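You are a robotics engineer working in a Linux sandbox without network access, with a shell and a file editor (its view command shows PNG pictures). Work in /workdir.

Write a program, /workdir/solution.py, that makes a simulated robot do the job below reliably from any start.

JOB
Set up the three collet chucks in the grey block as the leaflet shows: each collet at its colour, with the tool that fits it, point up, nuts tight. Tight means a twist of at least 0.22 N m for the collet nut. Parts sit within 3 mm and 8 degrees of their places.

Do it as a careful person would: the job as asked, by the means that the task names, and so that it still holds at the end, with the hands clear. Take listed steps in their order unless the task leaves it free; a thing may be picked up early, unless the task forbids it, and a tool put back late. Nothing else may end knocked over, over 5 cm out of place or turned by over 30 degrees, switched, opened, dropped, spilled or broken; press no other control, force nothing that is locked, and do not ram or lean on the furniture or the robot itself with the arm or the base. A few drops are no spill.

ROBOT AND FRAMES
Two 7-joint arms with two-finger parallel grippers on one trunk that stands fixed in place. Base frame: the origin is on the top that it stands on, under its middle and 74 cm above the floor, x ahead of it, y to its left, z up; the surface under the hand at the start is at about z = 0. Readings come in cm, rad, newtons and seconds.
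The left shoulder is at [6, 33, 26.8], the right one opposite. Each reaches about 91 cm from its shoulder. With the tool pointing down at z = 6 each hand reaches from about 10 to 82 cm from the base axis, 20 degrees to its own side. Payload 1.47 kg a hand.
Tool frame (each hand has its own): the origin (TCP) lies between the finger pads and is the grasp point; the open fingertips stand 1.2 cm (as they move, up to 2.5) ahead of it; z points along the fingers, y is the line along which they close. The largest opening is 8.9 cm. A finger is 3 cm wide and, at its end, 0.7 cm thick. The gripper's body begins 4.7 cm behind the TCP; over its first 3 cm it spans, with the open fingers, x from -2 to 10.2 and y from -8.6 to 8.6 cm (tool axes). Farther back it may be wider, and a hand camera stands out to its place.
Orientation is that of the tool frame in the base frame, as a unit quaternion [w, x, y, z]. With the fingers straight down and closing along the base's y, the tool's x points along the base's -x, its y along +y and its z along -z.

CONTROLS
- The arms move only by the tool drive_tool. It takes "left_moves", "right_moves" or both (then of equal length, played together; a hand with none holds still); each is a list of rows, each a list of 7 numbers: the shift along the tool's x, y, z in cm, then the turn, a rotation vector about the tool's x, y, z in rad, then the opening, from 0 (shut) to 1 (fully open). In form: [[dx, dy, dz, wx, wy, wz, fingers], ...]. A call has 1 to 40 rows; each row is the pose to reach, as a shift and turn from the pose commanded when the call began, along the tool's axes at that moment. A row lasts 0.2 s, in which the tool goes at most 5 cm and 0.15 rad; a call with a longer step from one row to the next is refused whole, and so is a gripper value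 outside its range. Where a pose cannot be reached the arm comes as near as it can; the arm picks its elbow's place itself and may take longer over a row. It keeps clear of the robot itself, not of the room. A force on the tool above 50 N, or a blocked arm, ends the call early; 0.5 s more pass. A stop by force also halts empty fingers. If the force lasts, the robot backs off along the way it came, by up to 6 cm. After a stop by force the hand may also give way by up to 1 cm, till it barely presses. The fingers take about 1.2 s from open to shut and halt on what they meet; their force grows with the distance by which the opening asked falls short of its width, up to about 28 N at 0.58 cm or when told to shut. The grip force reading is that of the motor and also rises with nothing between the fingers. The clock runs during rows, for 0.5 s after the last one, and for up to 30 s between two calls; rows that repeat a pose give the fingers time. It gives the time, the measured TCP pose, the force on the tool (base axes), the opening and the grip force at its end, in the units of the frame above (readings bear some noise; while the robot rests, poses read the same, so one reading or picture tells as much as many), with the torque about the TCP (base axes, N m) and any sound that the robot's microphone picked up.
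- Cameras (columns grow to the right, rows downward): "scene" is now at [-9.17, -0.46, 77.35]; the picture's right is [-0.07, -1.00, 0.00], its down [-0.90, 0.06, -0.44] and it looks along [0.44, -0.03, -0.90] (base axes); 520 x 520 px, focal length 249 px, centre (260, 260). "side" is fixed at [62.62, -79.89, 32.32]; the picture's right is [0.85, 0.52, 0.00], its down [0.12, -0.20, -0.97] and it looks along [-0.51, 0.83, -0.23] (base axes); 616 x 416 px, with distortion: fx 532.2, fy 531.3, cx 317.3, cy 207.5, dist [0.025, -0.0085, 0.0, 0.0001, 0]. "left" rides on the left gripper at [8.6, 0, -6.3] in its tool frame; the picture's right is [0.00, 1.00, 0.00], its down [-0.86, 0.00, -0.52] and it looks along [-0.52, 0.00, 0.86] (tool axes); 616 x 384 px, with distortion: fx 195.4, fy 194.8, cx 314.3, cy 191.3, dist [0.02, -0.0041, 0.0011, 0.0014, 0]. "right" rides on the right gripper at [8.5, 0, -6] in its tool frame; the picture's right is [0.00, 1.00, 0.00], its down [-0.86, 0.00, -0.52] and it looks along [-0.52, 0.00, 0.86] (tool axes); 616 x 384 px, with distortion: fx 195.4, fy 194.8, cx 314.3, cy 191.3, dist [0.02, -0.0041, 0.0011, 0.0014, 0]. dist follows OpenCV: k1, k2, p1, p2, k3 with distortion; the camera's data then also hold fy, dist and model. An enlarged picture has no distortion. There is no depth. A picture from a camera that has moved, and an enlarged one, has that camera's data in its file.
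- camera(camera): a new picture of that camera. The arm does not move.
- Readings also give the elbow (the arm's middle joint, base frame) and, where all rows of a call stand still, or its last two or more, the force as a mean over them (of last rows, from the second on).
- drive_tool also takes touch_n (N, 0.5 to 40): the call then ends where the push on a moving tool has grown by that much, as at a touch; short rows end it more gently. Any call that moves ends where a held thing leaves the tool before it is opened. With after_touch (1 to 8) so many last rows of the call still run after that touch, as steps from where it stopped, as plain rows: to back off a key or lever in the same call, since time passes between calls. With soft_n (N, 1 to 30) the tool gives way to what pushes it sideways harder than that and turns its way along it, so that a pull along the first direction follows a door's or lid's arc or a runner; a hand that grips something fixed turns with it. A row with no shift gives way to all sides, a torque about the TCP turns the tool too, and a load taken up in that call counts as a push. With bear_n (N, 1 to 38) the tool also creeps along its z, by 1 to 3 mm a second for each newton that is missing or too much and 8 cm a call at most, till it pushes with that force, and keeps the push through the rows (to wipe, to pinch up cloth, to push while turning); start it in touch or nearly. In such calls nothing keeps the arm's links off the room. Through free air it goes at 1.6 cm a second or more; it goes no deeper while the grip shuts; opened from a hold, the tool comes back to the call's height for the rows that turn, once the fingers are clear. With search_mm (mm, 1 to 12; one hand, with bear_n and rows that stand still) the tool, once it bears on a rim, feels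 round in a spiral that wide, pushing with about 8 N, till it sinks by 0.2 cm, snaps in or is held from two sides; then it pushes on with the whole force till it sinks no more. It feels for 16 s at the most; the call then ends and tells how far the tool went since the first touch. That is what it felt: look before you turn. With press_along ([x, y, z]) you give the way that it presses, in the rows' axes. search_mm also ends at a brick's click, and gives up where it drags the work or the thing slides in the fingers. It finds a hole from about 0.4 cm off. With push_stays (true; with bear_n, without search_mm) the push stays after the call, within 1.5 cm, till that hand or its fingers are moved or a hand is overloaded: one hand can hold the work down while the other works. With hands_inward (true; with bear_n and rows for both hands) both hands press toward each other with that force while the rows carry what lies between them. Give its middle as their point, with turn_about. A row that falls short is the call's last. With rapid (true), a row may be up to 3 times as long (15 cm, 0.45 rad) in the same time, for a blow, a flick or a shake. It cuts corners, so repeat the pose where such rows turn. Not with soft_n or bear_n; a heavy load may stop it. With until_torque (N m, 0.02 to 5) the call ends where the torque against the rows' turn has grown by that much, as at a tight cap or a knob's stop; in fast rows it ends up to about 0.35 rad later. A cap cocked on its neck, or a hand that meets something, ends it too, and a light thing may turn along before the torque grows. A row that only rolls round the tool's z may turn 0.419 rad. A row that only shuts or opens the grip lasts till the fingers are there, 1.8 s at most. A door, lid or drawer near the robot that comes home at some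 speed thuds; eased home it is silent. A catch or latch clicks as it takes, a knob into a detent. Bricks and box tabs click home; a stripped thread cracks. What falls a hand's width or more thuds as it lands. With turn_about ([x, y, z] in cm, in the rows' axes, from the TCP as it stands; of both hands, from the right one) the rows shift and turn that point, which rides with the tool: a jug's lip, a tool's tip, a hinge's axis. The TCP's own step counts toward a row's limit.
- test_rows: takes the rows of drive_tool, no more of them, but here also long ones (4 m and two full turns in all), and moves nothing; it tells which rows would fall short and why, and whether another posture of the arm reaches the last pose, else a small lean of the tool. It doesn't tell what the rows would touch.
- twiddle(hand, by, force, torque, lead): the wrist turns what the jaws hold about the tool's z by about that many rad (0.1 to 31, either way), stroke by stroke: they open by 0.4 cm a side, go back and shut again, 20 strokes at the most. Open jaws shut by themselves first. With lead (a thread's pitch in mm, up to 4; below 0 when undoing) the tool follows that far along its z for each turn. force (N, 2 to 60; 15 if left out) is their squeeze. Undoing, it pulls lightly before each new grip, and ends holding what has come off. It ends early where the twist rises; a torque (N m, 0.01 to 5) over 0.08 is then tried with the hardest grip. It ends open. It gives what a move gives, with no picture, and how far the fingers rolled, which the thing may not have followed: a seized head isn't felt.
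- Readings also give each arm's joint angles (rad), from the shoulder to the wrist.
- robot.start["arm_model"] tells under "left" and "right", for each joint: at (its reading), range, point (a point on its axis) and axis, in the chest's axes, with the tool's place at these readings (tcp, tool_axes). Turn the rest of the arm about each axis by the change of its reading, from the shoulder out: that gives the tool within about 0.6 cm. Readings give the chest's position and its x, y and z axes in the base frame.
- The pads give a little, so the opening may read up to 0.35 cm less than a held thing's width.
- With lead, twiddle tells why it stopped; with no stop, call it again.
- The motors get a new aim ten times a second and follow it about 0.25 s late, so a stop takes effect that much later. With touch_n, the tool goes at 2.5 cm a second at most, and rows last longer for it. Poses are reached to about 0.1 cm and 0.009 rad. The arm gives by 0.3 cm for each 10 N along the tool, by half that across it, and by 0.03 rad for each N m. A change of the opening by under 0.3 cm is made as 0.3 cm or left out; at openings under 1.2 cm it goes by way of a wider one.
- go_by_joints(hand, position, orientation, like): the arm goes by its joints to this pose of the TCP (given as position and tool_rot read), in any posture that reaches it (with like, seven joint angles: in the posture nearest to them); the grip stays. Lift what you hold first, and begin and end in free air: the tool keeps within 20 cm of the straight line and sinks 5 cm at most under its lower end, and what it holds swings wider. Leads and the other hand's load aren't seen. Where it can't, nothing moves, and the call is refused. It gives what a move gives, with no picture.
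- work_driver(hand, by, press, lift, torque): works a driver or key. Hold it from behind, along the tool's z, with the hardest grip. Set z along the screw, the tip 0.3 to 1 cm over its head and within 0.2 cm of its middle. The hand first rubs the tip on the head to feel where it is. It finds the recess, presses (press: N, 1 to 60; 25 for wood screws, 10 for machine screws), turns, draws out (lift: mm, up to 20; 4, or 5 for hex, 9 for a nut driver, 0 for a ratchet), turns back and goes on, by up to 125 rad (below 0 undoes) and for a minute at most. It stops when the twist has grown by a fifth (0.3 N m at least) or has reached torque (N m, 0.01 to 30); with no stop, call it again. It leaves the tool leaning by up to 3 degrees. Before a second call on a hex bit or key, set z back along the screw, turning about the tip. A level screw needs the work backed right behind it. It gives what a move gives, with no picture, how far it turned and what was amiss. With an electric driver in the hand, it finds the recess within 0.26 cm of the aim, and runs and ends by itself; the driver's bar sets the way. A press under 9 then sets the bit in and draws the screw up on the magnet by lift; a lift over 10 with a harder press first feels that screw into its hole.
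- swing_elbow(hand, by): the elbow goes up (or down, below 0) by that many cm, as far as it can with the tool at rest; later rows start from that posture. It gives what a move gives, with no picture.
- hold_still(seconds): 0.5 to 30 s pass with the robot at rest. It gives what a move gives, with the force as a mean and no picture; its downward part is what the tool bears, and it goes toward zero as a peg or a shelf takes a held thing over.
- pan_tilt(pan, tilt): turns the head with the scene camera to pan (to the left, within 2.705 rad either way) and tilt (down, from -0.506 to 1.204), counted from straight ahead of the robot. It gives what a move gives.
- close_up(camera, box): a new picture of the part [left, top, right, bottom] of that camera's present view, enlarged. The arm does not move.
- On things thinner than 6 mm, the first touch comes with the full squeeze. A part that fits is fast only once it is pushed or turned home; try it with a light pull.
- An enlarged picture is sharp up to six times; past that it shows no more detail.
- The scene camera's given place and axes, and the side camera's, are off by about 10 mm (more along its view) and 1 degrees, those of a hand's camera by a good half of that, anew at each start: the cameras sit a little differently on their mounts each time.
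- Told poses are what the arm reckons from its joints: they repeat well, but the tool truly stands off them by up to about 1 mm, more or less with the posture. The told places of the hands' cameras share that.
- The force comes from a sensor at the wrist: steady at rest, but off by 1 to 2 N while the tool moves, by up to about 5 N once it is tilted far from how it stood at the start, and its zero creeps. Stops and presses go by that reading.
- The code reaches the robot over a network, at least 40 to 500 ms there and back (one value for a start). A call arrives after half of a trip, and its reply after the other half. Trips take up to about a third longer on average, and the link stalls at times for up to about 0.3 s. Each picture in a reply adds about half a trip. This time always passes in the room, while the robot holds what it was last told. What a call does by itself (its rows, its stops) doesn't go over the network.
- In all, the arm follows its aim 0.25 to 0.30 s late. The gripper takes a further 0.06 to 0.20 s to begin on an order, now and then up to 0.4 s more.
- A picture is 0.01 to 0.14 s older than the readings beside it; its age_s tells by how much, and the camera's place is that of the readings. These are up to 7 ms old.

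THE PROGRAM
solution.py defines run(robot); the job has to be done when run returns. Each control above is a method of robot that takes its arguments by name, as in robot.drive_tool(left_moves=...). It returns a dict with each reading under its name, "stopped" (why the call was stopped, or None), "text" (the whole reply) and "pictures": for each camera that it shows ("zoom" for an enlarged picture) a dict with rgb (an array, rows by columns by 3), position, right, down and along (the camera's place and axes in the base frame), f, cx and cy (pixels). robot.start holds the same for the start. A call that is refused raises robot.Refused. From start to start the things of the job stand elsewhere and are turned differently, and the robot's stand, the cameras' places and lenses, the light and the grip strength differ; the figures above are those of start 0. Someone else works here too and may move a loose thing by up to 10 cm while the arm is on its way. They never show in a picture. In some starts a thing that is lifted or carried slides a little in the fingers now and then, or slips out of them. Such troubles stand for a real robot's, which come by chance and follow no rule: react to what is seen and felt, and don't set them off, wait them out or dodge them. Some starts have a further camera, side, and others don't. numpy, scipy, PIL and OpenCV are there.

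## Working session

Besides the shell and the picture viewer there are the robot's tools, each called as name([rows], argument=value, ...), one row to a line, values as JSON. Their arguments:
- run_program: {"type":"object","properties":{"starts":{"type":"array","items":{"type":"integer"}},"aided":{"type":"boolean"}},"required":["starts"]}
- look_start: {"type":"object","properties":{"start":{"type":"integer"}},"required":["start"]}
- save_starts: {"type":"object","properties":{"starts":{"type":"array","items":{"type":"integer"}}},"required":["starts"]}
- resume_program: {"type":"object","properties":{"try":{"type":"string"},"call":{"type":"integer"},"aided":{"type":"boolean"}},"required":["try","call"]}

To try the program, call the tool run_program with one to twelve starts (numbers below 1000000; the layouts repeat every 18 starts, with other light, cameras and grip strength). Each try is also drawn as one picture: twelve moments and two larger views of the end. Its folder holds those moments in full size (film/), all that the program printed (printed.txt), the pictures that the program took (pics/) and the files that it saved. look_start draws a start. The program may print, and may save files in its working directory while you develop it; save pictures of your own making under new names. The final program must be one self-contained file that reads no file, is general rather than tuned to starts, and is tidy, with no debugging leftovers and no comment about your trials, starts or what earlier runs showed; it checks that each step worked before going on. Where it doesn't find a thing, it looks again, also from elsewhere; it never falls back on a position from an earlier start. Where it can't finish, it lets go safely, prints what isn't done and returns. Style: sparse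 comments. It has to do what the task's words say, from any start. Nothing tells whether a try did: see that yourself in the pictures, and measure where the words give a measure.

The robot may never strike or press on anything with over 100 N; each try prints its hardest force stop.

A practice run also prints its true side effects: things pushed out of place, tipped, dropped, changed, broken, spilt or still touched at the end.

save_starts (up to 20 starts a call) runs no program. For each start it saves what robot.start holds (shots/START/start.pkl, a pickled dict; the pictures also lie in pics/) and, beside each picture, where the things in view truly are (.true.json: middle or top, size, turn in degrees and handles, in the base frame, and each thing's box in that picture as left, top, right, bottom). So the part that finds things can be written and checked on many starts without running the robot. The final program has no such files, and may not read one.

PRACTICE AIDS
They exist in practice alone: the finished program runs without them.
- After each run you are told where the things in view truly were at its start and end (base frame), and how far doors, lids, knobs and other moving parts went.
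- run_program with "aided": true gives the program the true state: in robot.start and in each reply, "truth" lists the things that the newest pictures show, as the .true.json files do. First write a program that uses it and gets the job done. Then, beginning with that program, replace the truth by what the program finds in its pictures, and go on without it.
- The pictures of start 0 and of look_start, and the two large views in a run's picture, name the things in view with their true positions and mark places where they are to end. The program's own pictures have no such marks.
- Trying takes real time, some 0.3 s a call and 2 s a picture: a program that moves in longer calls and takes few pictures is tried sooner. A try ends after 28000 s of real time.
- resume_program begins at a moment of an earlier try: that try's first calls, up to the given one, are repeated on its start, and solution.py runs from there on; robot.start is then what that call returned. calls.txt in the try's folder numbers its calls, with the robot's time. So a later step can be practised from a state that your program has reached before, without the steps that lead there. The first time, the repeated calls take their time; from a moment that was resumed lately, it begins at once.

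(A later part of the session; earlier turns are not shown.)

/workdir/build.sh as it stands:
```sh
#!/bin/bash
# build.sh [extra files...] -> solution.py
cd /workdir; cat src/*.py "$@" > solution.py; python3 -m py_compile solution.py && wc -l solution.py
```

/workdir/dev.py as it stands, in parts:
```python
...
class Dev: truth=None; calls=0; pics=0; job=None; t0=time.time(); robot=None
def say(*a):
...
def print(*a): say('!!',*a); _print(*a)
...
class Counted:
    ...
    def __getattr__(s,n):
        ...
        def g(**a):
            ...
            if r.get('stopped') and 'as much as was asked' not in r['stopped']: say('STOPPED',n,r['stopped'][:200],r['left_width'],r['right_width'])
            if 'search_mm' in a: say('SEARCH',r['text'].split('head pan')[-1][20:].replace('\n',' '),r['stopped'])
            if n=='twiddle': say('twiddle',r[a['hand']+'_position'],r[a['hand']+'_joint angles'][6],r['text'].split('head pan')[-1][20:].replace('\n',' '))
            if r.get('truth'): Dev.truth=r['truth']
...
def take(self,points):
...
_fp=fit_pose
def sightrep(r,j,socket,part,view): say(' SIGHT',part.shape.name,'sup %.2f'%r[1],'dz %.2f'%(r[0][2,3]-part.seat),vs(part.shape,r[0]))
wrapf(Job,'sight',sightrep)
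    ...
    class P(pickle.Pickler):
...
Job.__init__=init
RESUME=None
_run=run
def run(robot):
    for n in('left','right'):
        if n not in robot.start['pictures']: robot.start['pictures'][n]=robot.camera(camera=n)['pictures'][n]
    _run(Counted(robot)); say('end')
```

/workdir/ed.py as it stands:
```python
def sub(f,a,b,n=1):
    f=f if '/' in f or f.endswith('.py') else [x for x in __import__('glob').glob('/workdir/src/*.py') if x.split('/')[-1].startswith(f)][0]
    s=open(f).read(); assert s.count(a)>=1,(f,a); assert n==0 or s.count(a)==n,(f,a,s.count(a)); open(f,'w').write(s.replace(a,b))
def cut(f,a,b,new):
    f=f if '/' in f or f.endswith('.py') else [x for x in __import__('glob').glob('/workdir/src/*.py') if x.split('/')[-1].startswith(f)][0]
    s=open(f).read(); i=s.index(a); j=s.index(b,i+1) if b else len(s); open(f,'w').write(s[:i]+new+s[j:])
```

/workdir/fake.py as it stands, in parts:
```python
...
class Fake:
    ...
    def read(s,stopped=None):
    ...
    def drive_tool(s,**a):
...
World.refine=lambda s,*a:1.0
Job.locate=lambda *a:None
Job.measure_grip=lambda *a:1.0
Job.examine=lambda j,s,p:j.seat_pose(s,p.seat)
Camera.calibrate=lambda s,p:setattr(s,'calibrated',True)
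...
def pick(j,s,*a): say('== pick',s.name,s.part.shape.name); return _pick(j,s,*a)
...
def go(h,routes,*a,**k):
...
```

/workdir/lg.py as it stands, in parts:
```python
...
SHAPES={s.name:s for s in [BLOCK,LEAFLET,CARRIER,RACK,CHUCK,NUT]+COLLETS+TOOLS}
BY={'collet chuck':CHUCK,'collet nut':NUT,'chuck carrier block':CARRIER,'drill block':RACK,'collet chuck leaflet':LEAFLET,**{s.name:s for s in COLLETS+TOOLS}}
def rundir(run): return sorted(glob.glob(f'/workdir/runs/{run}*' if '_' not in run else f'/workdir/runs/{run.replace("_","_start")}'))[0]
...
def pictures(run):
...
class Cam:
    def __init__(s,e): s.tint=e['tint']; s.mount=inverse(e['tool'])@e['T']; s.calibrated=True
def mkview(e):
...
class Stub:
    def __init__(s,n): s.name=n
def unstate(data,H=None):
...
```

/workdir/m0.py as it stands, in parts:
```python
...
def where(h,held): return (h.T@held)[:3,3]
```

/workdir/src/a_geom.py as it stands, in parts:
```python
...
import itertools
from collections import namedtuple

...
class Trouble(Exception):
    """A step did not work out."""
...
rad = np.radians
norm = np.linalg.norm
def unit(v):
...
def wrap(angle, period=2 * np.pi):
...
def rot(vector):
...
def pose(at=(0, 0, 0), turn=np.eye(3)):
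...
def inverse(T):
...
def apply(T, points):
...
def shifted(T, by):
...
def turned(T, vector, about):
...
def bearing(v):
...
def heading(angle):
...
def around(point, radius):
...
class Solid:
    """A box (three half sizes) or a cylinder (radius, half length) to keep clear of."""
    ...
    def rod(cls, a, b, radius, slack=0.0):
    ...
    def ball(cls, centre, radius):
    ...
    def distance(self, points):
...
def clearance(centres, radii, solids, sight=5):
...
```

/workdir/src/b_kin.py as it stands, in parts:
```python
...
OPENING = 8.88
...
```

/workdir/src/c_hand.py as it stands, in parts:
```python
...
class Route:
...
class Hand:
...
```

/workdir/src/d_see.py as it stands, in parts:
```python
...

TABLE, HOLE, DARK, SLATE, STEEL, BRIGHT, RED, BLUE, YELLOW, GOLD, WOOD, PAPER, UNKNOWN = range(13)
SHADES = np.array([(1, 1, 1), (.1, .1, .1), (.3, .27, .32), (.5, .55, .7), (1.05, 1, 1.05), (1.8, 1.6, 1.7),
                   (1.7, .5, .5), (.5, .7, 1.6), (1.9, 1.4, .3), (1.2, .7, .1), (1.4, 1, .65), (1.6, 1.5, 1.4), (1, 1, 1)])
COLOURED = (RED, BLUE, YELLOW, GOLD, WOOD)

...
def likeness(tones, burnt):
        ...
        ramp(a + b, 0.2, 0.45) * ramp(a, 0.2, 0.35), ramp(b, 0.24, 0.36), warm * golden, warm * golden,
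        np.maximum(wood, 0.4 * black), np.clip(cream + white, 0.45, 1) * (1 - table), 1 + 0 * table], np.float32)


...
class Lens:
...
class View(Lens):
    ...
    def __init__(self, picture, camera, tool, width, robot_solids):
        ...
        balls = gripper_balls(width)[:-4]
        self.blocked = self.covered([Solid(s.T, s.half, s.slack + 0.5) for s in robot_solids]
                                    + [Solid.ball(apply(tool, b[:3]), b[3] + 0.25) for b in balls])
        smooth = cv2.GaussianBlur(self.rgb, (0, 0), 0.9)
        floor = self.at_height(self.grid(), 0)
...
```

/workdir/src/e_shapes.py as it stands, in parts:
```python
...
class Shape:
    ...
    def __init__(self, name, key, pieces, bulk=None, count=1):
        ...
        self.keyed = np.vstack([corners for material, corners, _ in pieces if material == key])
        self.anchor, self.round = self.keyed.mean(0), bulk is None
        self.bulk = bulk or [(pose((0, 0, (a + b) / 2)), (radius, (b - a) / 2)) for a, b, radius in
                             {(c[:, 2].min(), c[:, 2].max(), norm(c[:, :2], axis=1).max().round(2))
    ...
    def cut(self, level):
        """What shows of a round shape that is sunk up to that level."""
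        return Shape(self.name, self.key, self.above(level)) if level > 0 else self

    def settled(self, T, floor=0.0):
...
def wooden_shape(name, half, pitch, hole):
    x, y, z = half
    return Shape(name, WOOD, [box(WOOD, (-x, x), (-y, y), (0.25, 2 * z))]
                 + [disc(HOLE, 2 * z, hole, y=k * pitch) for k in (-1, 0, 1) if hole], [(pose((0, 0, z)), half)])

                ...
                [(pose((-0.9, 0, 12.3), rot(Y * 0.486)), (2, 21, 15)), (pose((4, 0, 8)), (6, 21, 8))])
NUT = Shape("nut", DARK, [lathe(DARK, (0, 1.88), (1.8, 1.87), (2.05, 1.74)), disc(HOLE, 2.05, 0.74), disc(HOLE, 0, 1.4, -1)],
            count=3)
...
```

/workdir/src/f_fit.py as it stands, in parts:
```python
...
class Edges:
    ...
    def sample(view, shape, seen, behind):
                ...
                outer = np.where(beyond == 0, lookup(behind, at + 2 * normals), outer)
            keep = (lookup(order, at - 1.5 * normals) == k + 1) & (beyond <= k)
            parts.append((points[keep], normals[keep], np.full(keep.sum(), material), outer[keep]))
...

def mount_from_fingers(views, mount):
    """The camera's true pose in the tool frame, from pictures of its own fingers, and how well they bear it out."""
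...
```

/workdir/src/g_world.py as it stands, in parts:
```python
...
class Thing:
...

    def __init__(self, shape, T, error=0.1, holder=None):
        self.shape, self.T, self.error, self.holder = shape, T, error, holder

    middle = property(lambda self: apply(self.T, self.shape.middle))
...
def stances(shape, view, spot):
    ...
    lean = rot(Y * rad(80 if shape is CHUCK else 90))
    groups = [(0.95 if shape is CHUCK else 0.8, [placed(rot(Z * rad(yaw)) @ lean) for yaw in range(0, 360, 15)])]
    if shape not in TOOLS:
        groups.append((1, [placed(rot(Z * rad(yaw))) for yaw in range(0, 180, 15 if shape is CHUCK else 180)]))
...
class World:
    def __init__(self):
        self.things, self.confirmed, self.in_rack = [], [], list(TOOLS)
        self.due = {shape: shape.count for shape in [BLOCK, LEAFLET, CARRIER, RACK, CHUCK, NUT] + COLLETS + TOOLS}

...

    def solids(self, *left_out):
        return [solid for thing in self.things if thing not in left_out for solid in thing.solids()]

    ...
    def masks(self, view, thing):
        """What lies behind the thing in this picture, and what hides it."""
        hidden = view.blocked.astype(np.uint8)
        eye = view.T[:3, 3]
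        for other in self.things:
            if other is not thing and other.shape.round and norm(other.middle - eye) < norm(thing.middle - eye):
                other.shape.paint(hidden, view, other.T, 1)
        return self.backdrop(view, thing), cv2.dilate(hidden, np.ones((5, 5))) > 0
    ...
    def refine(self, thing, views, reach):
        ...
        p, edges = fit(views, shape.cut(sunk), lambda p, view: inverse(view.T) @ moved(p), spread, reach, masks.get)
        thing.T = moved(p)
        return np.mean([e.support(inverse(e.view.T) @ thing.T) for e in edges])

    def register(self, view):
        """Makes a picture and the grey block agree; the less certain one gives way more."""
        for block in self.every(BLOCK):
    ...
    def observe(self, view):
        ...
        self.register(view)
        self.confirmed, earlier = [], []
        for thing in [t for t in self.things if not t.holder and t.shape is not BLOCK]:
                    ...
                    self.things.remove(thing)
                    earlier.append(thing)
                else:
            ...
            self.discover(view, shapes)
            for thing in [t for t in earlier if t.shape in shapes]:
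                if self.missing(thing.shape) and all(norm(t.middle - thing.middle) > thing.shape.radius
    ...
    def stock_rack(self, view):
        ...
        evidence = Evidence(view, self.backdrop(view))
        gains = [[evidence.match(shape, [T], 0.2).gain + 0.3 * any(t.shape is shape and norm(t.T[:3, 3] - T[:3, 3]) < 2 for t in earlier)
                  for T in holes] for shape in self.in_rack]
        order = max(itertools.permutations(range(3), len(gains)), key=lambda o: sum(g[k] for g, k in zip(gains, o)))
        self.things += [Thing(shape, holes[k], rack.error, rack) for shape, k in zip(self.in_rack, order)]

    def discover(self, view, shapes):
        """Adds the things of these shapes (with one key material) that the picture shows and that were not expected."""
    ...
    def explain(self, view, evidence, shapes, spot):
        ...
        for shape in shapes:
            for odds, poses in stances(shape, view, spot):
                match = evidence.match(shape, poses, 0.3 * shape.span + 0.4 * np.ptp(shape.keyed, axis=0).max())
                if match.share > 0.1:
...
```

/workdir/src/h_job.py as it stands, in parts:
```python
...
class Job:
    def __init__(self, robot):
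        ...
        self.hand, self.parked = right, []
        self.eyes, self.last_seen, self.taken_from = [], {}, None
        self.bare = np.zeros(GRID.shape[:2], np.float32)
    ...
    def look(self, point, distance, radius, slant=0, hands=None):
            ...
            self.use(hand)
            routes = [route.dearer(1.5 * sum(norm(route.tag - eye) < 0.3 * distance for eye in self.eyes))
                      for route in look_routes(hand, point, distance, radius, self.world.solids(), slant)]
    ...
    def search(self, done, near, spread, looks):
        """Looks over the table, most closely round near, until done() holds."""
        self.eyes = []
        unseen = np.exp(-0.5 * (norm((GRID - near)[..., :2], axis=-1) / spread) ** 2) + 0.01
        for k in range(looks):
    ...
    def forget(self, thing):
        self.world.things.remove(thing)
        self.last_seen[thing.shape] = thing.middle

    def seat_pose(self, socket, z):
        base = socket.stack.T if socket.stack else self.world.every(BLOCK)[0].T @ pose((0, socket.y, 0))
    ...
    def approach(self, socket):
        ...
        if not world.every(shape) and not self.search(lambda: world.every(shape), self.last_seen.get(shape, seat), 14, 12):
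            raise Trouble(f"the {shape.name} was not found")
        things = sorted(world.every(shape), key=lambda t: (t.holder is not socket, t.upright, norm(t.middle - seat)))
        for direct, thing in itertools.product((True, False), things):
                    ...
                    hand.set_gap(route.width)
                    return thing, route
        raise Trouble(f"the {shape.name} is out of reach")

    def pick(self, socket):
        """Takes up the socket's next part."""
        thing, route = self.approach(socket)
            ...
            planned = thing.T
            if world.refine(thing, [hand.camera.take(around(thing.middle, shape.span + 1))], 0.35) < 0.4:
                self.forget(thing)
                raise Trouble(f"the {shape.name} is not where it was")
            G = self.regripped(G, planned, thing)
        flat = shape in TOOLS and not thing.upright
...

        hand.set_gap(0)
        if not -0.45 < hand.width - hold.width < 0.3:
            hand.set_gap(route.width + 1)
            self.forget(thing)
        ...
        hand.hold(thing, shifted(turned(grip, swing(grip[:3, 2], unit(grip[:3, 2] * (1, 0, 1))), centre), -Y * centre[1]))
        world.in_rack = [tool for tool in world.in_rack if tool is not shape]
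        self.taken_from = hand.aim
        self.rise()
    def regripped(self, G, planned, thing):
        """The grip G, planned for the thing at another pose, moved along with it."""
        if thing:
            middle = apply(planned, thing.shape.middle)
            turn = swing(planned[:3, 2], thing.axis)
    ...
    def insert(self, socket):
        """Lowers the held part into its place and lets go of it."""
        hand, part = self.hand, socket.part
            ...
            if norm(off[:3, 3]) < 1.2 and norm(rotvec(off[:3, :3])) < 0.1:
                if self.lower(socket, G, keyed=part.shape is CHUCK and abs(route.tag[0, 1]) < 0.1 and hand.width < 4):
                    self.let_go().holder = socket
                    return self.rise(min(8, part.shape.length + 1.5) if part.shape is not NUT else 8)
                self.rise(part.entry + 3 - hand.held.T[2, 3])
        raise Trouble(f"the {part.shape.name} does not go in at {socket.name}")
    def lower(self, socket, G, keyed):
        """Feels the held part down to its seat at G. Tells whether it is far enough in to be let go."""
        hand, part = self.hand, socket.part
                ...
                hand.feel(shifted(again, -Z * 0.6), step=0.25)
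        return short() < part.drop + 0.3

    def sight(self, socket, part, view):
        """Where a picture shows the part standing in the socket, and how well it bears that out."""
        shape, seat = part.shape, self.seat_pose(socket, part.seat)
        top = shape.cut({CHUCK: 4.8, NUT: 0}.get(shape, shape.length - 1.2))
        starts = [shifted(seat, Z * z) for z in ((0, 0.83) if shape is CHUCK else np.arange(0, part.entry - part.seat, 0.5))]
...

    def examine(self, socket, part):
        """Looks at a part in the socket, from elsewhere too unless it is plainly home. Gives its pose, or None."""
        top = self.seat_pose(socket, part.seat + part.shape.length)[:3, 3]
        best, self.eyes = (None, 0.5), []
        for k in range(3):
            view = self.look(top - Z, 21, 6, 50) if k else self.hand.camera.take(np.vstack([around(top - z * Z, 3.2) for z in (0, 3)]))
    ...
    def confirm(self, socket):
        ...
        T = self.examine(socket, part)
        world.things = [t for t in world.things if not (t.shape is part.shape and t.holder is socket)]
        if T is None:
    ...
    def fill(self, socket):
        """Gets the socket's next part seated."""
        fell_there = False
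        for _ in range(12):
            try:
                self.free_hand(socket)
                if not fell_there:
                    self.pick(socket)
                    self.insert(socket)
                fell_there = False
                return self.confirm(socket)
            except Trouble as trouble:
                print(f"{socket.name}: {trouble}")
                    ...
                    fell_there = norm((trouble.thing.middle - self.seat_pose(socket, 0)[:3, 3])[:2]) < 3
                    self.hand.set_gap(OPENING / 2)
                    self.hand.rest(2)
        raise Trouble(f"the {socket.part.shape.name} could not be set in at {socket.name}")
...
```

View /workdir/v/a.png

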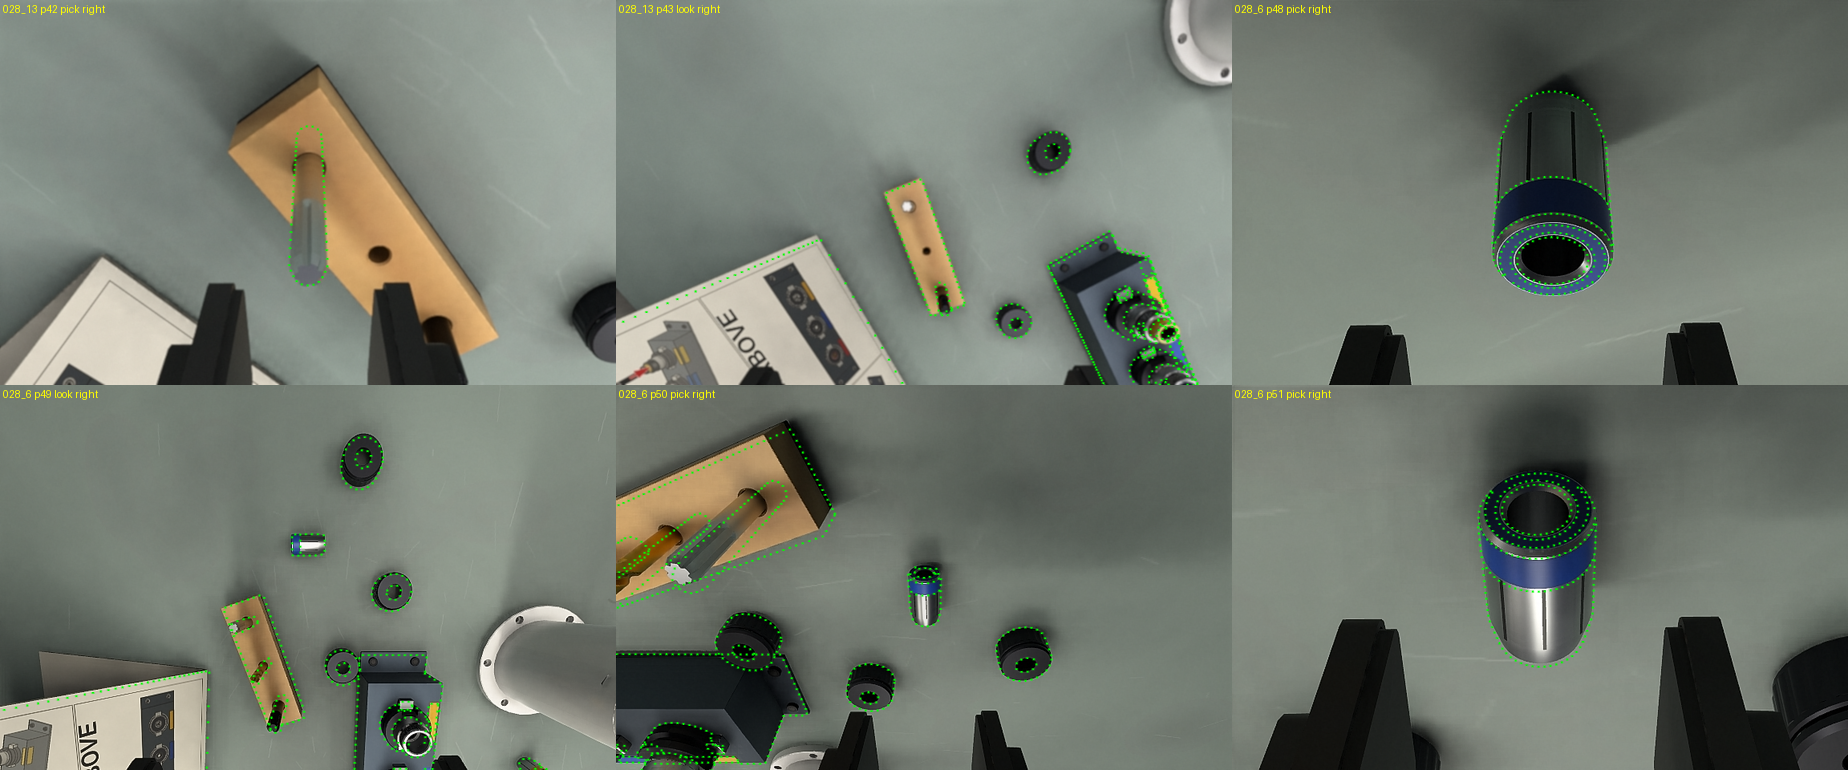

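```bash
cd /workdir && cp -r src old/src_ctx6 && python3 - <<'E'
from ed import *
# wooden top faces
sub('d_see','GOLD, WOOD, PAPER, UNKNOWN = range(13)','GOLD, WOOD, FLANK, PAPER, UNKNOWN = range(14)')
sub('d_see','''(1.7, .5, .5), (.5, .7, 1.6), (1.9, 1.4, .3), (1.2, .7, .1), (1.4, 1, .65), (1.6, 1.5, 1.4), (1, 1, 1)])
COLOURED = (RED, BLUE, YELLOW, GOLD, WOOD)''','''(1.7, .5, .5), (.5, .7, 1.6), (1.9, 1.4, .3), (1.2, .7, .1), (1.4, 1, .65), (.8, .55, .32),
                   (1.6, 1.5, 1.4), (1, 1, 1)])
COLOURED = (RED, BLUE, YELLOW, GOLD, WOOD, FLANK)''')
sub('d_see','''        np.maximum(wood, 0.4 * black), np.clip''','''        *[np.maximum(wood, 0.4 * black)] * 2, np.clip''')
sub('e_shapes','''[box(WOOD, (-x, x), (-y, y), (0.25, 2 * z))]
''','''[box(FLANK, (-x, x), (-y, y), (0.25, 2 * z)), box(WOOD, (-x, x), (-y, y), [2 * z], Z)]
''')
# no edges on a cut
sub('e_shapes','''        self.anchor, self.round = self.keyed.mean(0), bulk is None
''','''        self.anchor, self.round, self.sunk = self.keyed.mean(0), bulk is None, -np.inf
''')
sub('e_shapes','''        return Shape(self.name, self.key, self.above(level)) if level > 0 else self
''','''        if level <= 0:
            return self
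        shape = Shape(self.name, self.key, self.above(level))
        shape.sunk = level + 0.02
        return shape
''')
sub('f_fit','''== k + 1) & (beyond <= k)''','''== k + 1) & (beyond <= k) & (points[:, 2] > shape.sunk)''')
sub('e_shapes','''NUT = Shape("nut"''','''BORE = Shape("empty hole", HOLE, [disc(HOLE, 2.5, 0.42)], bulk=[None])
NUT = Shape("nut"''')
# the robot hides only what is behind it
sub('d_see','''        self.blocked = self.covered([Solid(s.T, s.half, s.slack + 0.5) for s in robot_solids]
                                    + [Solid.ball(apply(tool, b[:3]), b[3] + 0.25) for b in balls])
''','''        self.robot = [Solid(s.T, s.half, s.slack + 0.5) for s in robot_solids]
        self.robot += [Solid.ball(apply(tool, b[:3]), b[3] + 0.25) for b in balls]
        self.blocked = self.covered(self.robot)
''')
sub('g_world','''        hidden = view.blocked.astype(np.uint8)
        eye = view.T[:3, 3]
''','''        eye = view.T[:3, 3]
        sight = np.linspace(eye, thing.middle, 20)
        hidden = view.covered([s for s in view.robot if s.distance(sight).min() < thing.shape.span + 1]).astype(np.uint8)
''')
# slots
sub('f_fit','''def mount_from_fingers(''','''def spun_to_slots(view, T):
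    """The chuck's pose T, spun so that its slots lie on the edges that the picture shows round its flange."""
    light = np.log(cv2.GaussianBlur(view.tones.mean(2), (0, 0), 1) + 0.03)
    outward, eye = np.array([heading(rad(a)) for a in range(360)]), apply(inverse(T), view.T[:3, 3])
    rings = [(radius, z, side * Z) for radius in (1.85, 2.05) for z, side in ((6.7, 1), (4.8, -1))]
    shank, score = [Solid.rod(2 * Z, 9.6 * Z, 1.55)], 0
    for radius, z, normal in rings + [(2.3, 5.0, outward), (2.3, 6.5, outward)]:
        ring = radius * outward + z * Z
        rays, uv = unit(eye - ring), view.project(apply(T, ring)).astype(np.float32)
        seen = ((rays * normal).sum(1) > 0.2) & view.inside(uv, 2) & ~lookup(view.blocked, uv)
        seen &= clearance(np.linspace(ring, ring + 5 * rays, 12, axis=1), 0, shank) > 0.08
        shades = cv2.remap(light, uv[None, :, 0], uv[None, :, 1], cv2.INTER_LINEAR)[0]
        change = np.sqrt(ramp(np.abs(gaussian_filter1d(shades, 1.5, order=1, mode="wrap")), 0, 0.15))
        change = gaussian_filter1d(np.where(seen, change, 0.3), 1.5, mode="wrap")
        half = round(np.degrees(np.arcsin(0.805 / radius)))
        score = score + sum(np.roll(change, -a) for a in (90 - half, 90 + half, 270 - half, 270 + half))
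    return T @ pose(turn=rot(Z * rad(score.argmax())))


def mount_from_fingers(''')
# lying things: both ways round; earlier poses compete
sub('g_world','''    groups = [(0.95 if shape is CHUCK else 0.8, [placed(rot(Z * rad(yaw)) @ lean) for yaw in range(0, 360, 15)])]
''','''    groups = [(0.95 if shape is CHUCK else 0.8, [placed(rot(Z * rad(half + yaw)) @ lean) for yaw in range(0, 180, 15)])
              for half in (0, 180)]
''')
sub('g_world','''        self.things, self.confirmed, self.in_rack = [], [], list(TOOLS)
''','''        self.things, self.in_rack = [], list(TOOLS)
        self.confirmed, self.earlier, self.doubted = [], [], []
''')
sub('g_world','self.confirmed, earlier = [], []','self.confirmed, self.earlier = [], []')
sub('g_world','''                    earlier.append(thing)''','''                    self.earlier.append(thing)''')
sub('g_world','for thing in [t for t in earlier if t.shape in shapes]:','for thing in [t for t in self.earlier if t.shape in shapes]:')
sub('g_world','''            for odds, poses in stances(shape, view, spot):
''','''            again = [(1.05, [t.T]) for t in self.earlier if t.shape is shape
                     and norm(view.project(apply(t.T, shape.anchor)) - spot) < 0.5 * shape.span * view.scale(t.middle)]
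            for odds, poses in again + stances(shape, view, spot):
''')
sub('g_world','''            if thing:
                if not self.missing''','''            if thing and sum(t.shape is thing.shape and norm(t.middle - thing.middle) < 2.5 for t in self.doubted) < 2:
                if not self.missing''')
sub('g_world','''        thing.T = moved(p)
''','''        thing.T = moved(p)
        for other in self.things:
            if other.holder is thing:
                other.T = thing.T @ inverse(start) @ other.T
''')
cut('g_world','''        gains = [[evidence.match(shape, [T], 0.2).gain''','''        self.things += [Thing(shape, holes''','''        shares = [[evidence.match(shape, [T], 0.2).share + 0.3 * any(t.shape is shape and norm(t.T[:3, 3] - T[:3, 3]) < 2 for t in earlier)
                   for T in holes] for shape in (self.in_rack + [BORE] * 2)[:3]]
        order = max(itertools.permutations(range(3)), key=lambda o: sum(row[k] for row, k in zip(shares, o)))
''')
E
cat > s2.py <<'E'
# rack fits and hole assignment on logged pictures
from lg import *
import lg
errs=[];bad=0;n=0
for run in sys.argv[1:]:
  for k,e in pictures(run).items():
    if not e['tag'].startswith(('pick','look')) or not e['truth']: continue
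    W=unstate(e['state'])[0]['world']; W.earlier=[];W.doubted=[]
    for t in W.things:
        if not hasattr(t.shape,'sunk'): t.shape.sunk=-9
    r=W.every(RACK); tr=[t for t in e['truth'] if t['name']=='drill block']
    if not r or not tr: continue
    v=mkview(e); r=r[0]
    if not v.inside(v.project(r.middle),10) or norm(r.middle-v.T[:3,3])>36: continue
    sup=W.refine(r,[v],0.6); d=(r.middle-tr[0]['centre'])[:2]
    W.confirmed=[r]; keep=[t for t in W.things if t.shape in TOOLS]; W.things=[t for t in W.things if t.shape not in TOOLS]; W.stock_rack(v)
    wrong=[t.shape.name for t in W.things if t.shape in TOOLS and any(u['name']==t.shape.name and norm(u['centre']-t.middle)>2 for u in e['truth'])]
    print(run,k,'dist %.0f sup %.2f'%(norm(r.middle-v.T[:3,3]),sup),d,len(W.in_rack),wrong or '')
E
python3 s2.py 028_0 028_3 028_7 028_13 028_6 | head -70
```

```text
028_0 34 dist 27 sup 0.97 [ 0.03 -0.16] 3 
028_0 35 dist 22 sup 1.00 [ 0.02 -0.17] 3 
028_0 40 dist 29 sup 0.99 [ 0.01 -0.22] 2 
028_0 41 dist 24 sup 0.86 [-0.03 -0.14] 2 
028_0 44 dist 26 sup 0.93 [-0.03 -0.15] 1 
028_0 45 dist 20 sup 1.00 [-0.02 -0.13] 1 
028_0 54 dist 24 sup 1.00 [ 0.01 -0.15] 0 
028_3 44 dist 27 sup 0.77 [0.   0.04] 3 
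028_3 45 dist 21 sup 0.70 [-0.   -0.06] 3 
028_3 50 dist 29 sup 1.00 [-0.02 -0.02] 2 
028_3 51 dist 24 sup 1.00 [-0.02  0.04] 2 
028_3 54 dist 26 sup 1.00 [-0.07 -0.01] 1 
028_3 55 dist 20 sup 0.99 [-0.03 -0.03] 1 
028_3 64 dist 22 sup 1.00 [-0.1  -0.02] 0 
028_7 46 dist 26 sup 0.18 [-0.67  0.07] 3 
028_7 47 dist 20 sup 1.00 [ 0.04 -0.21] 3 
028_7 56 dist 28 sup 0.98 [ 0.03 -0.17] 2 
028_7 57 dist 23 sup 0.95 [ 0.04 -0.14] 2 ['black tap']
028_7 60 dist 25 sup 1.00 [ 0.04 -0.16] 1 
028_7 61 dist 19 sup 1.00 [ 0.02 -0.16] 1 
028_7 65 dist 30 sup 1.00 [-0.05  0.15] 0 
028_13 29 dist 25 sup 1.00 [-0.01 -0.09] 3 
028_13 37 dist 25 sup 0.99 [-0.06 -0.07] 3 
028_13 38 dist 20 sup 1.00 [-0.04 -0.04] 3 
028_13 41 dist 27 sup 1.00 [-0.13 -0.08] 2 
028_13 42 dist 22 sup 0.96 [-0.09 -0.06] 2 
028_13 43 dist 35 sup 1.00 [-0.07 -0.17] 1 
028_6 49 dist 35 sup 1.00 [-0.01 -0.19] 3 
028_6 50 dist 22 sup 0.86 [ 0.1  -0.02] 3 
028_6 58 dist 26 sup 1.00 [ 0.07 -0.1 ] 3 
028_6 59 dist 20 sup 1.00 [ 0.08 -0.2 ] 3 
028_6 62 dist 27 sup 0.99 [-0.12 -0.13] 2 
028_6 63 dist 22 sup 0.87 [-0.1  -0.07] 2 
028_6 64 dist 35 sup 0.75 [-0.07  0.32] 2 ['black tap']
028_6 65 dist 27 sup 0.99 [-0.12 -0.13] 2 
028_6 66 dist 22 sup 0.87 [-0.12 -0.1 ] 2 
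028_6 67 dist 35 sup 1.00 [ 0.09 -0.18] 2 
028_6 68 dist 27 sup 0.99 [-0.09 -0.12] 2 
028_6 69 dist 22 sup 0.86 [-0.14 -0.08] 2 
028_6 70 dist 35 sup 0.77 [-0.04  0.34] 2 ['black tap']
028_6 71 dist 27 sup 0.99 [-0.11 -0.16] 2 
028_6 72 dist 22 sup 0.89 [-0.1  -0.08] 2 
028_6 73 dist 35 sup 1.00 [ 0.08 -0.17] 2 
028_6 74 dist 27 sup 0.99 [-0.12 -0.13] 2 
028_6 75 dist 22 sup 0.87 [-0.14 -0.09] 2 
028_6 76 dist 35 sup 1.00 [ 0.09 -0.1 ] 2 
028_6 77 dist 27 sup 1.00 [-0.07 -0.14] 2 
028_6 78 dist 22 sup 0.92 [-0.08 -0.11] 2 
028_6 79 dist 35 sup 1.00 [ 0.1  -0.13] 2 
028_6 80 dist 27 sup 0.99 [-0.09 -0.12] 2 
028_6 81 dist 22 sup 0.89 [-0.09 -0.08] 2 
028_6 82 dist 35 sup 1.00 [ 0.09 -0.13] 2 
028_6 83 dist 27 sup 1.00 [-0.08 -0.12] 2 
028_6 84 dist 22 sup 0.92 [-0.1 -0.1] 2 
028_6 85 dist 35 sup 1.00 [ 0.07 -0.19] 2 
028_6 86 dist 27 sup 1.00 [-0.07 -0.18] 2 
028_6 87 dist 22 sup 0.91 [-0.06 -0.11] 2 
028_6 88 dist 35 sup 1.00 [ 0.08 -0.19] 2 
028_6 89 dist 27 sup 1.00 [-0.07 -0.17] 2 
028_6 90 dist 22 sup 0.91 [-0.09 -0.11] 2 
028_6 91 dist 35 sup 1.00 [ 0.09 -0.16] 2 
028_6 92 dist 27 sup 1.00 [-0.08 -0.16] 2 
028_6 93 dist 22 sup 0.92 [-0.07 -0.11] 2 
028_6 94 dist 35 sup 1.00 [-0.06 -0.15] 2 
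028_6 95 dist 27 sup 1.00 [-0.07 -0.12] 2 
028_6 96 dist 22 sup 0.92 [-0.08 -0.07] 2 
028_6 99 dist 25 sup 1.00 [-0.03 -0.12] 1 
028_6 100 dist 19 sup 1.00 [-0.02 -0.14] 1 
028_6 103 dist 18 sup 1.00 [ 0.07 -0.05] 0 
```

```bash
cd /workdir && python3 - <<'E'
from ed import *
cut('g_world','''        shares = [[evidence.match''','''    def discover(''','''        merits = [[evidence.match(shape, [T], 0.2).share
                   + sum(0.6 * t.merit for t in earlier if t.shape is shape and norm(t.T[:3, 3] - T[:3, 3]) < 2)
                   for T in holes] for shape in (self.in_rack + [BORE] * 2)[:3]]
        order = max(itertools.permutations(range(3)), key=lambda o: sum(row[k] for row, k in zip(merits, o)))
        self.things += [Thing(shape, holes[k], rack.error, rack, row[k]) for shape, row, k in zip(self.in_rack, merits, order)]

''')
sub('g_world','''    def __init__(self, shape, T, error=0.1, holder=None):
        self.shape, self.T, self.error, self.holder = shape, T, error, holder
''','''    def __init__(self, shape, T, error=0.1, holder=None, merit=0.0):
        self.shape, self.T, self.error, self.holder = shape, T, error, holder
        self.merit, self.support = merit, 0.0
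''')
# job
sub('h_job','''        self.eyes, self.last_seen, self.taken_from = [], {}, None''','''        self.eyes, self.last_seen, self.taken_from = deque(maxlen=8), {}, None''')
sub('a_geom','from collections import namedtuple','from collections import deque, namedtuple')
sub('h_job','''norm(route.tag - eye) < 0.3 * distance for eye''','''norm(route.tag - eye) < 11 for eye''')
sub('h_job','''        self.eyes = []
        unseen = np.exp''','''        unseen = np.exp''')
sub('h_job','''        best, self.eyes = (None, 0.5), []
''','''        best = None, 0.5
''')
sub('h_job','''        self.world.things.remove(thing)
        self.last_seen[thing.shape] = thing.middle
''','''        self.world.things.remove(thing)
        self.world.doubted.append(thing)
        self.last_seen[thing.shape] = thing.middle
''')
sub('h_job','''            raise Trouble(f"the {shape.name} was not found")
''','''            world.doubted = []
            world.expect_in_rack(shape, True)
            raise Trouble(f"the {shape.name} was not found")
''')
sub('h_job','''                    return thing, route
        raise Trouble''','''                    return thing, route
        for thing in things:
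            if thing.holder is not socket:
                self.forget(thing)
        raise Trouble''')
sub('g_world','''    def solids(self, *left_out):
''','''    def expect_in_rack(self, shape, there):
        self.in_rack = [tool for tool in TOOLS if (there if tool is shape else tool in self.in_rack)]

    def solids(self, *left_out):
''')
sub('h_job','''            if world.refine(thing, [hand.camera.take(around(thing.middle, shape.span + 1))], 0.35) < 0.4:
                self.forget(thing)
                raise Trouble(f"the {shape.name} is not where it was")
''','''            view = hand.camera.take(around(thing.middle, shape.span + 1))
            if world.refine(thing.holder or thing, [view], 0.35) < 0.4:
                self.forget(thing)
                raise Trouble(f"the {shape.name} is not where it was")
            if shape is CHUCK and not thing.upright:
                thing.T = spun_to_slots(view, thing.T)
''')
sub('h_job','''        hand.set_gap(0)
        if not''','''        hand.set_gap(0)
        world.expect_in_rack(shape, False)
        if not''')
sub('h_job','''        world.in_rack = [tool for tool in world.in_rack if tool is not shape]
''','')
cut('h_job','''        top = shape.cut({CHUCK''','''    def examine(''','''        top = shape.cut({CHUCK: 4.75, NUT: 0}.get(shape, shape.length - 1.2))
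        starts = [shifted(seat, Z * z) for z in ((0, 0.83) if shape is CHUCK else np.arange(0, part.entry - part.seat, 0.5))]
        masks = self.world.masks(view, next((t for t in self.world.every(shape) if t.holder is socket), None) or Thing(shape, seat))
        T, support = fit_pose(view, top, starts, seat, (0.04, 0.04, 0.3, 0, 0, 0, 0.1 * (shape is CHUCK)), 0.25, masks, enough=0.85)
        return spun_to_slots(view, T) if shape is CHUCK and T[2, 3] > part.seat + 0.25 else T, support

''')
sub('h_job','''        fell_there = False
        for _ in range(12):''','''        fell_there, self.world.doubted = False, []
        for _ in range(12):''')
sub('h_job','''                    self.hand.set_gap(OPENING / 2)
''','''                    self.world.expect_in_rack(trouble.thing.shape, any(
                        norm((rack.middle - trouble.thing.middle)[:2]) < 6 for rack in self.world.every(RACK)))
                    self.hand.set_gap(OPENING / 2)
''')
E
cat > s3.py <<'E'
# replay sight() on logged pictures
from lg import *
rows={}
for run in sys.argv[1:]:
  lines=open(rundir(run)+'/say.txt').read().split('\n'); P=pictures(run)
  for l in lines:
    m=re.match(r'\[\d+ p(\d+) .*SIGHT (.*) sup (\S+) dz (\S+)',l)
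    if not m: continue
    e=P[int(m[1])]; d=unstate(e['state'])[0]; j=Job.__new__(Job); j.__dict__.update(d); sh=SHAPES[m[2]]; T0=e['drawn'][0][1]
    for t in j.world.things: t.shape.__dict__.setdefault('sunk',-9)
    s=min(j.sockets,key=lambda s:norm(j.seat_pose(s,0)[:2,3]-T0[:2,3])); part=[p for p in s.parts if p.shape is sh][0]
    if s.filled==4: part=part._replace(seat=NUT_TIGHT)
    v=mkview(e); T,sup=j.sight(s,part,v); mid=apply(T,sh.middle); t=min([t for t in e['truth'] if BY.get(t['name']) is sh],key=lambda t:norm(t['centre']-mid))
    # the same place with nothing there
    rows.setdefault(sh.name,[]).append(f"{sup:.2f}/{mid[2]-t['centre'][2]:+.2f}"+(f"/{wrap(rad(t['yaw']+90)-bearing(T[:,0]),np.pi)*57.3:.0f}" if sh is CHUCK else ''))
for k,v in rows.items(): print(k,' '.join(v))
E
python3 s3.py 028_0 028_3 028_6 028_7 028_13 028_16
```

```text
chuck 0.48/-0.88/36 0.69/-0.19/2 0.70/-0.08/3 0.84/-0.11/-2 0.72/-0.05/0 0.77/-0.13/-3 0.73/-0.03/-0 0.82/-0.06/-1 0.56/+0.02/2 0.64/+0.05/0 0.66/-0.07/0 0.64/-0.02/1 0.78/-0.05/3 0.57/-0.05/-1 0.55/-0.06/-1 0.63/-0.06/-0 0.64/-0.04/0 0.54/-0.10/1 0.56/-0.11/1 0.73/-0.13/-1 0.68/+0.06/0 0.63/-0.08/0 0.52/-0.11/0 0.69/-0.06/-0 0.61/+0.07/1 0.55/+0.06/1 0.62/-0.16/4 0.68/-0.15/0 0.72/-0.07/-0 0.81/-0.13/-2 0.82/-0.12/-5 0.78/-0.18/0 0.85/-0.02/-2 0.80/-0.08/-4 0.74/-0.13/-0 0.78/-0.09/-1 0.83/-0.07/1
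red collet 0.85/-0.02 0.95/-0.07 0.97/-0.09 0.84/-0.06 0.94/-0.11
blue collet 0.93/-0.05 0.83/-0.11 0.92/+0.18 0.88/-0.05 0.98/+0.03
yellow collet 0.69/-0.09 0.69/+0.01 0.94/-0.07 0.79/-0.19 0.74/-0.07
gold drill 0.86/-0.18 0.76/+0.03 0.67/+0.06 0.79/-0.28 0.75/-0.06 0.67/-0.06 0.86/-0.12 0.69/+0.42 0.86/+0.44 0.59/+0.39 0.76/-0.09 0.76/+0.11 0.65/-0.02 0.86/-0.16
silver reamer 0.91/+0.00 0.89/-0.01 0.92/-0.11 0.92/-0.02
black tap 0.90/+0.64 0.85/+0.15 0.62/+0.72 0.65/-0.10 1.00/-0.19
nut 0.91/+0.12 0.65/-0.05 0.80/+0.10 0.83/+0.05 0.89/+0.12 0.84/+0.06 0.82/+0.05 0.76/+0.03 0.88/+0.11 0.70/+0.08 0.87/+0.12 0.85/+0.07 0.82/+0.03 0.77/+0.09 0.77/+0.03 0.71/+0.09 0.82/+0.17 0.82/+0.02 0.84/-0.12 0.75/+0.00 0.78/-0.10 0.73/+0.02 0.82/+0.11 0.83/+0.05
```

```bash
cd /workdir && python3 - <<'E'
from ed import *
cut('h_job','''    def sight(self''','''        world.things = [t for t in world.things if not''','''    def sight(self, socket, part, view, felt_home):
        """Where a picture shows the part standing in the socket, and how well it bears that out."""
        shape, seat = part.shape, self.seat_pose(socket, part.seat)
        top = shape.cut({CHUCK: 4.75, NUT: 0}.get(shape, shape.length - 1.2))
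        rises = [0] if felt_home else (0, 0.83) if shape is CHUCK else np.arange(0, part.entry - part.seat, 0.5)
        thing = next((t for t in self.world.every(shape) if t.holder is socket), None) or Thing(shape, seat)
        spread = 0.04, 0.04, 0.03 if felt_home else 0.3, 0, 0, 0, 0.1 * (shape is CHUCK)
        T, support = fit_pose(view, top, [shifted(seat, Z * z) for z in rises], seat, spread, 0.25, self.world.masks(view, thing), 0.8)
        return spun_to_slots(view, T) if shape is CHUCK and T[2, 3] > part.seat + 0.25 else T, support

    def examine(self, socket, part, felt_home=False):
        """Looks at a part in the socket, from elsewhere too unless it is plainly home. Gives its pose, or None."""
        top = self.seat_pose(socket, part.seat + part.shape.length)[:3, 3]
        best = None, 0.5
        for k in range(4):
            view = self.look(top - Z, 21, 6, 50) if k else self.hand.camera.take(np.vstack([around(top - z * Z, 3.2) for z in (0, 3)]))
            if view:
                T, support = self.sight(socket, part, view, felt_home and k < 2)
                if support > 0.6 and T[2, 3] < part.seat + 0.25:
                    return T
                best = max(best, (T, support), key=lambda seen: seen[1])
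                if k and best[1] > 0.6 and (part.shape is CHUCK or k > 1):
                    break
        return best[0]

    def confirm(self, socket, felt_home):
        """Checks that the socket's next part is home, and counts it as done."""
        part, world = socket.part, self.world
        T = self.examine(socket, part, felt_home)
''')
sub('h_job','''        """Lowers the held part into its place and lets go of it."""''','''        """Lowers the held part into its place and lets go of it. Tells whether it was felt to be home."""''')
sub('h_job','''                if self.lower(socket, G, keyed=part.shape is CHUCK and abs(route.tag[0, 1]) < 0.1 and hand.width < 4):
                    self.let_go().holder = socket
                    return self.rise(min(8, part.shape.length + 1.5) if part.shape is not NUT else 8)
''','''                short = self.lower(socket, G, keyed=part.shape is CHUCK and abs(route.tag[0, 1]) < 0.1 and hand.width < 4)
                if short < part.drop + 0.3:
                    self.let_go().holder = socket
                    self.rise(min(8, part.shape.length + 1.5) if part.shape is not NUT else 8)
                    return abs(short) < 0.25
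''')
sub('h_job','''Tells whether it is far enough in to be let go."""''','''Gives how far above the seat it stays."""''')
sub('h_job','''        return short() < part.drop + 0.3
''','''        return short()
''')
sub('h_job','''                if not fell_there:
                    self.pick(socket)
                    self.insert(socket)
                fell_there = False
                return self.confirm(socket)
''','''                if fell_there:
                    fell_there = False
                    return self.confirm(socket, False)
                self.pick(socket)
                return self.confirm(socket, self.insert(socket))
''')
sub('dev.py','def sightrep(r,j,socket,part,view): say(\' SIGHT\',','def sightrep(r,j,socket,part,view,felt): say(\' SIGHT\',felt,')
sub('dev.py',"say('SEARCH',r['text'].split('head pan')[-1][20:].replace('\\n',' '),r['stopped'])","say('SEARCH',r['left_position'],r['right_position'],[l for l in r['text'].split('\\n') if not l.startswith(('left','right','chest','head','t:'))],r['stopped'])")
sub('fake.py','lambda j,s,p:j.seat_pose','lambda j,s,p,f=0:j.seat_pose')
# sabotage
sub('dev.py','''RESUME=None
''','''RESUME=None
SABOTAGE=[]   # (socket name, stage): the part is dropped on the way, once
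_insert=Job.insert
def insert(job,socket):
    key=socket.name,socket.filled
    if key in SABOTAGE:
        SABOTAGE.remove(key); h=job.hand; rng=np.random.default_rng(Dev.calls)
        to=job.seat_pose(socket,0)[:3,3]-h.aim[:3,3]; to[2]=0
        routes=[Route(rng.uniform(),[shifted(turned(h.aim,h.aim[:3,1]*rng.uniform(-.3,.3),h.aim[:3,3]),to*rng.uniform(0,.6)+rng.normal(0,3,3)*(1,1,0)+Z*rng.uniform(1,3))],h.width) for _ in range(12)]
        h.go(routes,job.airspace()); say('SABOTAGE drop',h.held.shape.name,h.held.middle)
        h.robot.drive_tool(**{h.name+'_moves':[[0]*6+[min(1,h.width/OPENING+.2)]]*3}); h.set_gap(0)
    return _insert(job,socket)
Job.insert=insert
''')
E
cat > sab.py <<'E'
SABOTAGE+=[('red',2),('blue',2),('yellow',2),('red',3),('blue',1)]
E
./build.sh dev.py sab.py; python3 fake.py 0,7
```

```text
2061 solution.pyTraceback (most recent call last):
  File "/workdir/fake.py", line 94, in <module>
    try: j.do()
         ~~~~^^
  File "/workdir/solution.py", line 1515, in do
    self.fill(socket)
    ~~~~~~~~~^^^^^^^^
  File "/workdir/solution.py", line 1867, in fill
    self.pick(socket)
    ~~~~~~~~~^^^^^^^^
  File "/workdir/fake.py", line 71, in pick
    def pick(j,s,*a): say('== pick',s.name,s.part.shape.name); return _pick(j,s,*a)
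                                                                      ~~~~~^^^^^^^^
  File "/workdir/solution.py", line 1677, in pick
    thing.T = spun_to_slots(view, thing.T)
              ~~~~~~~~~~~~~^^^^^^^^^^^^^^^
  File "/workdir/solution.py", line 1046, in spun_to_slots
    light = np.log(cv2.GaussianBlur(view.tones.mean(2), (0, 0), 1) + 0.03)
                                    ^^^^^^^^^^
AttributeError: 'View' object has no attribute 'tones'
```

```bash
cd /workdir && sed -i 's/^Job.locate=lambda \*a:None/Job.locate=lambda *a:None\nlg.spun_to_slots=lambda v,T:T/' fake.py && python3 fake.py 0,7
```

```text
layout 0 28s calls 150 sim 707s undone 0

layout 7 28s calls 153 sim 734s undone 0
== pick red red collet | !! go approach left FAILED 331
== pick red red collet | !! go approach right [  7.7 -22.7   3.8] yaw -105 pitch -40 cost 6.2 J6 1.6
```

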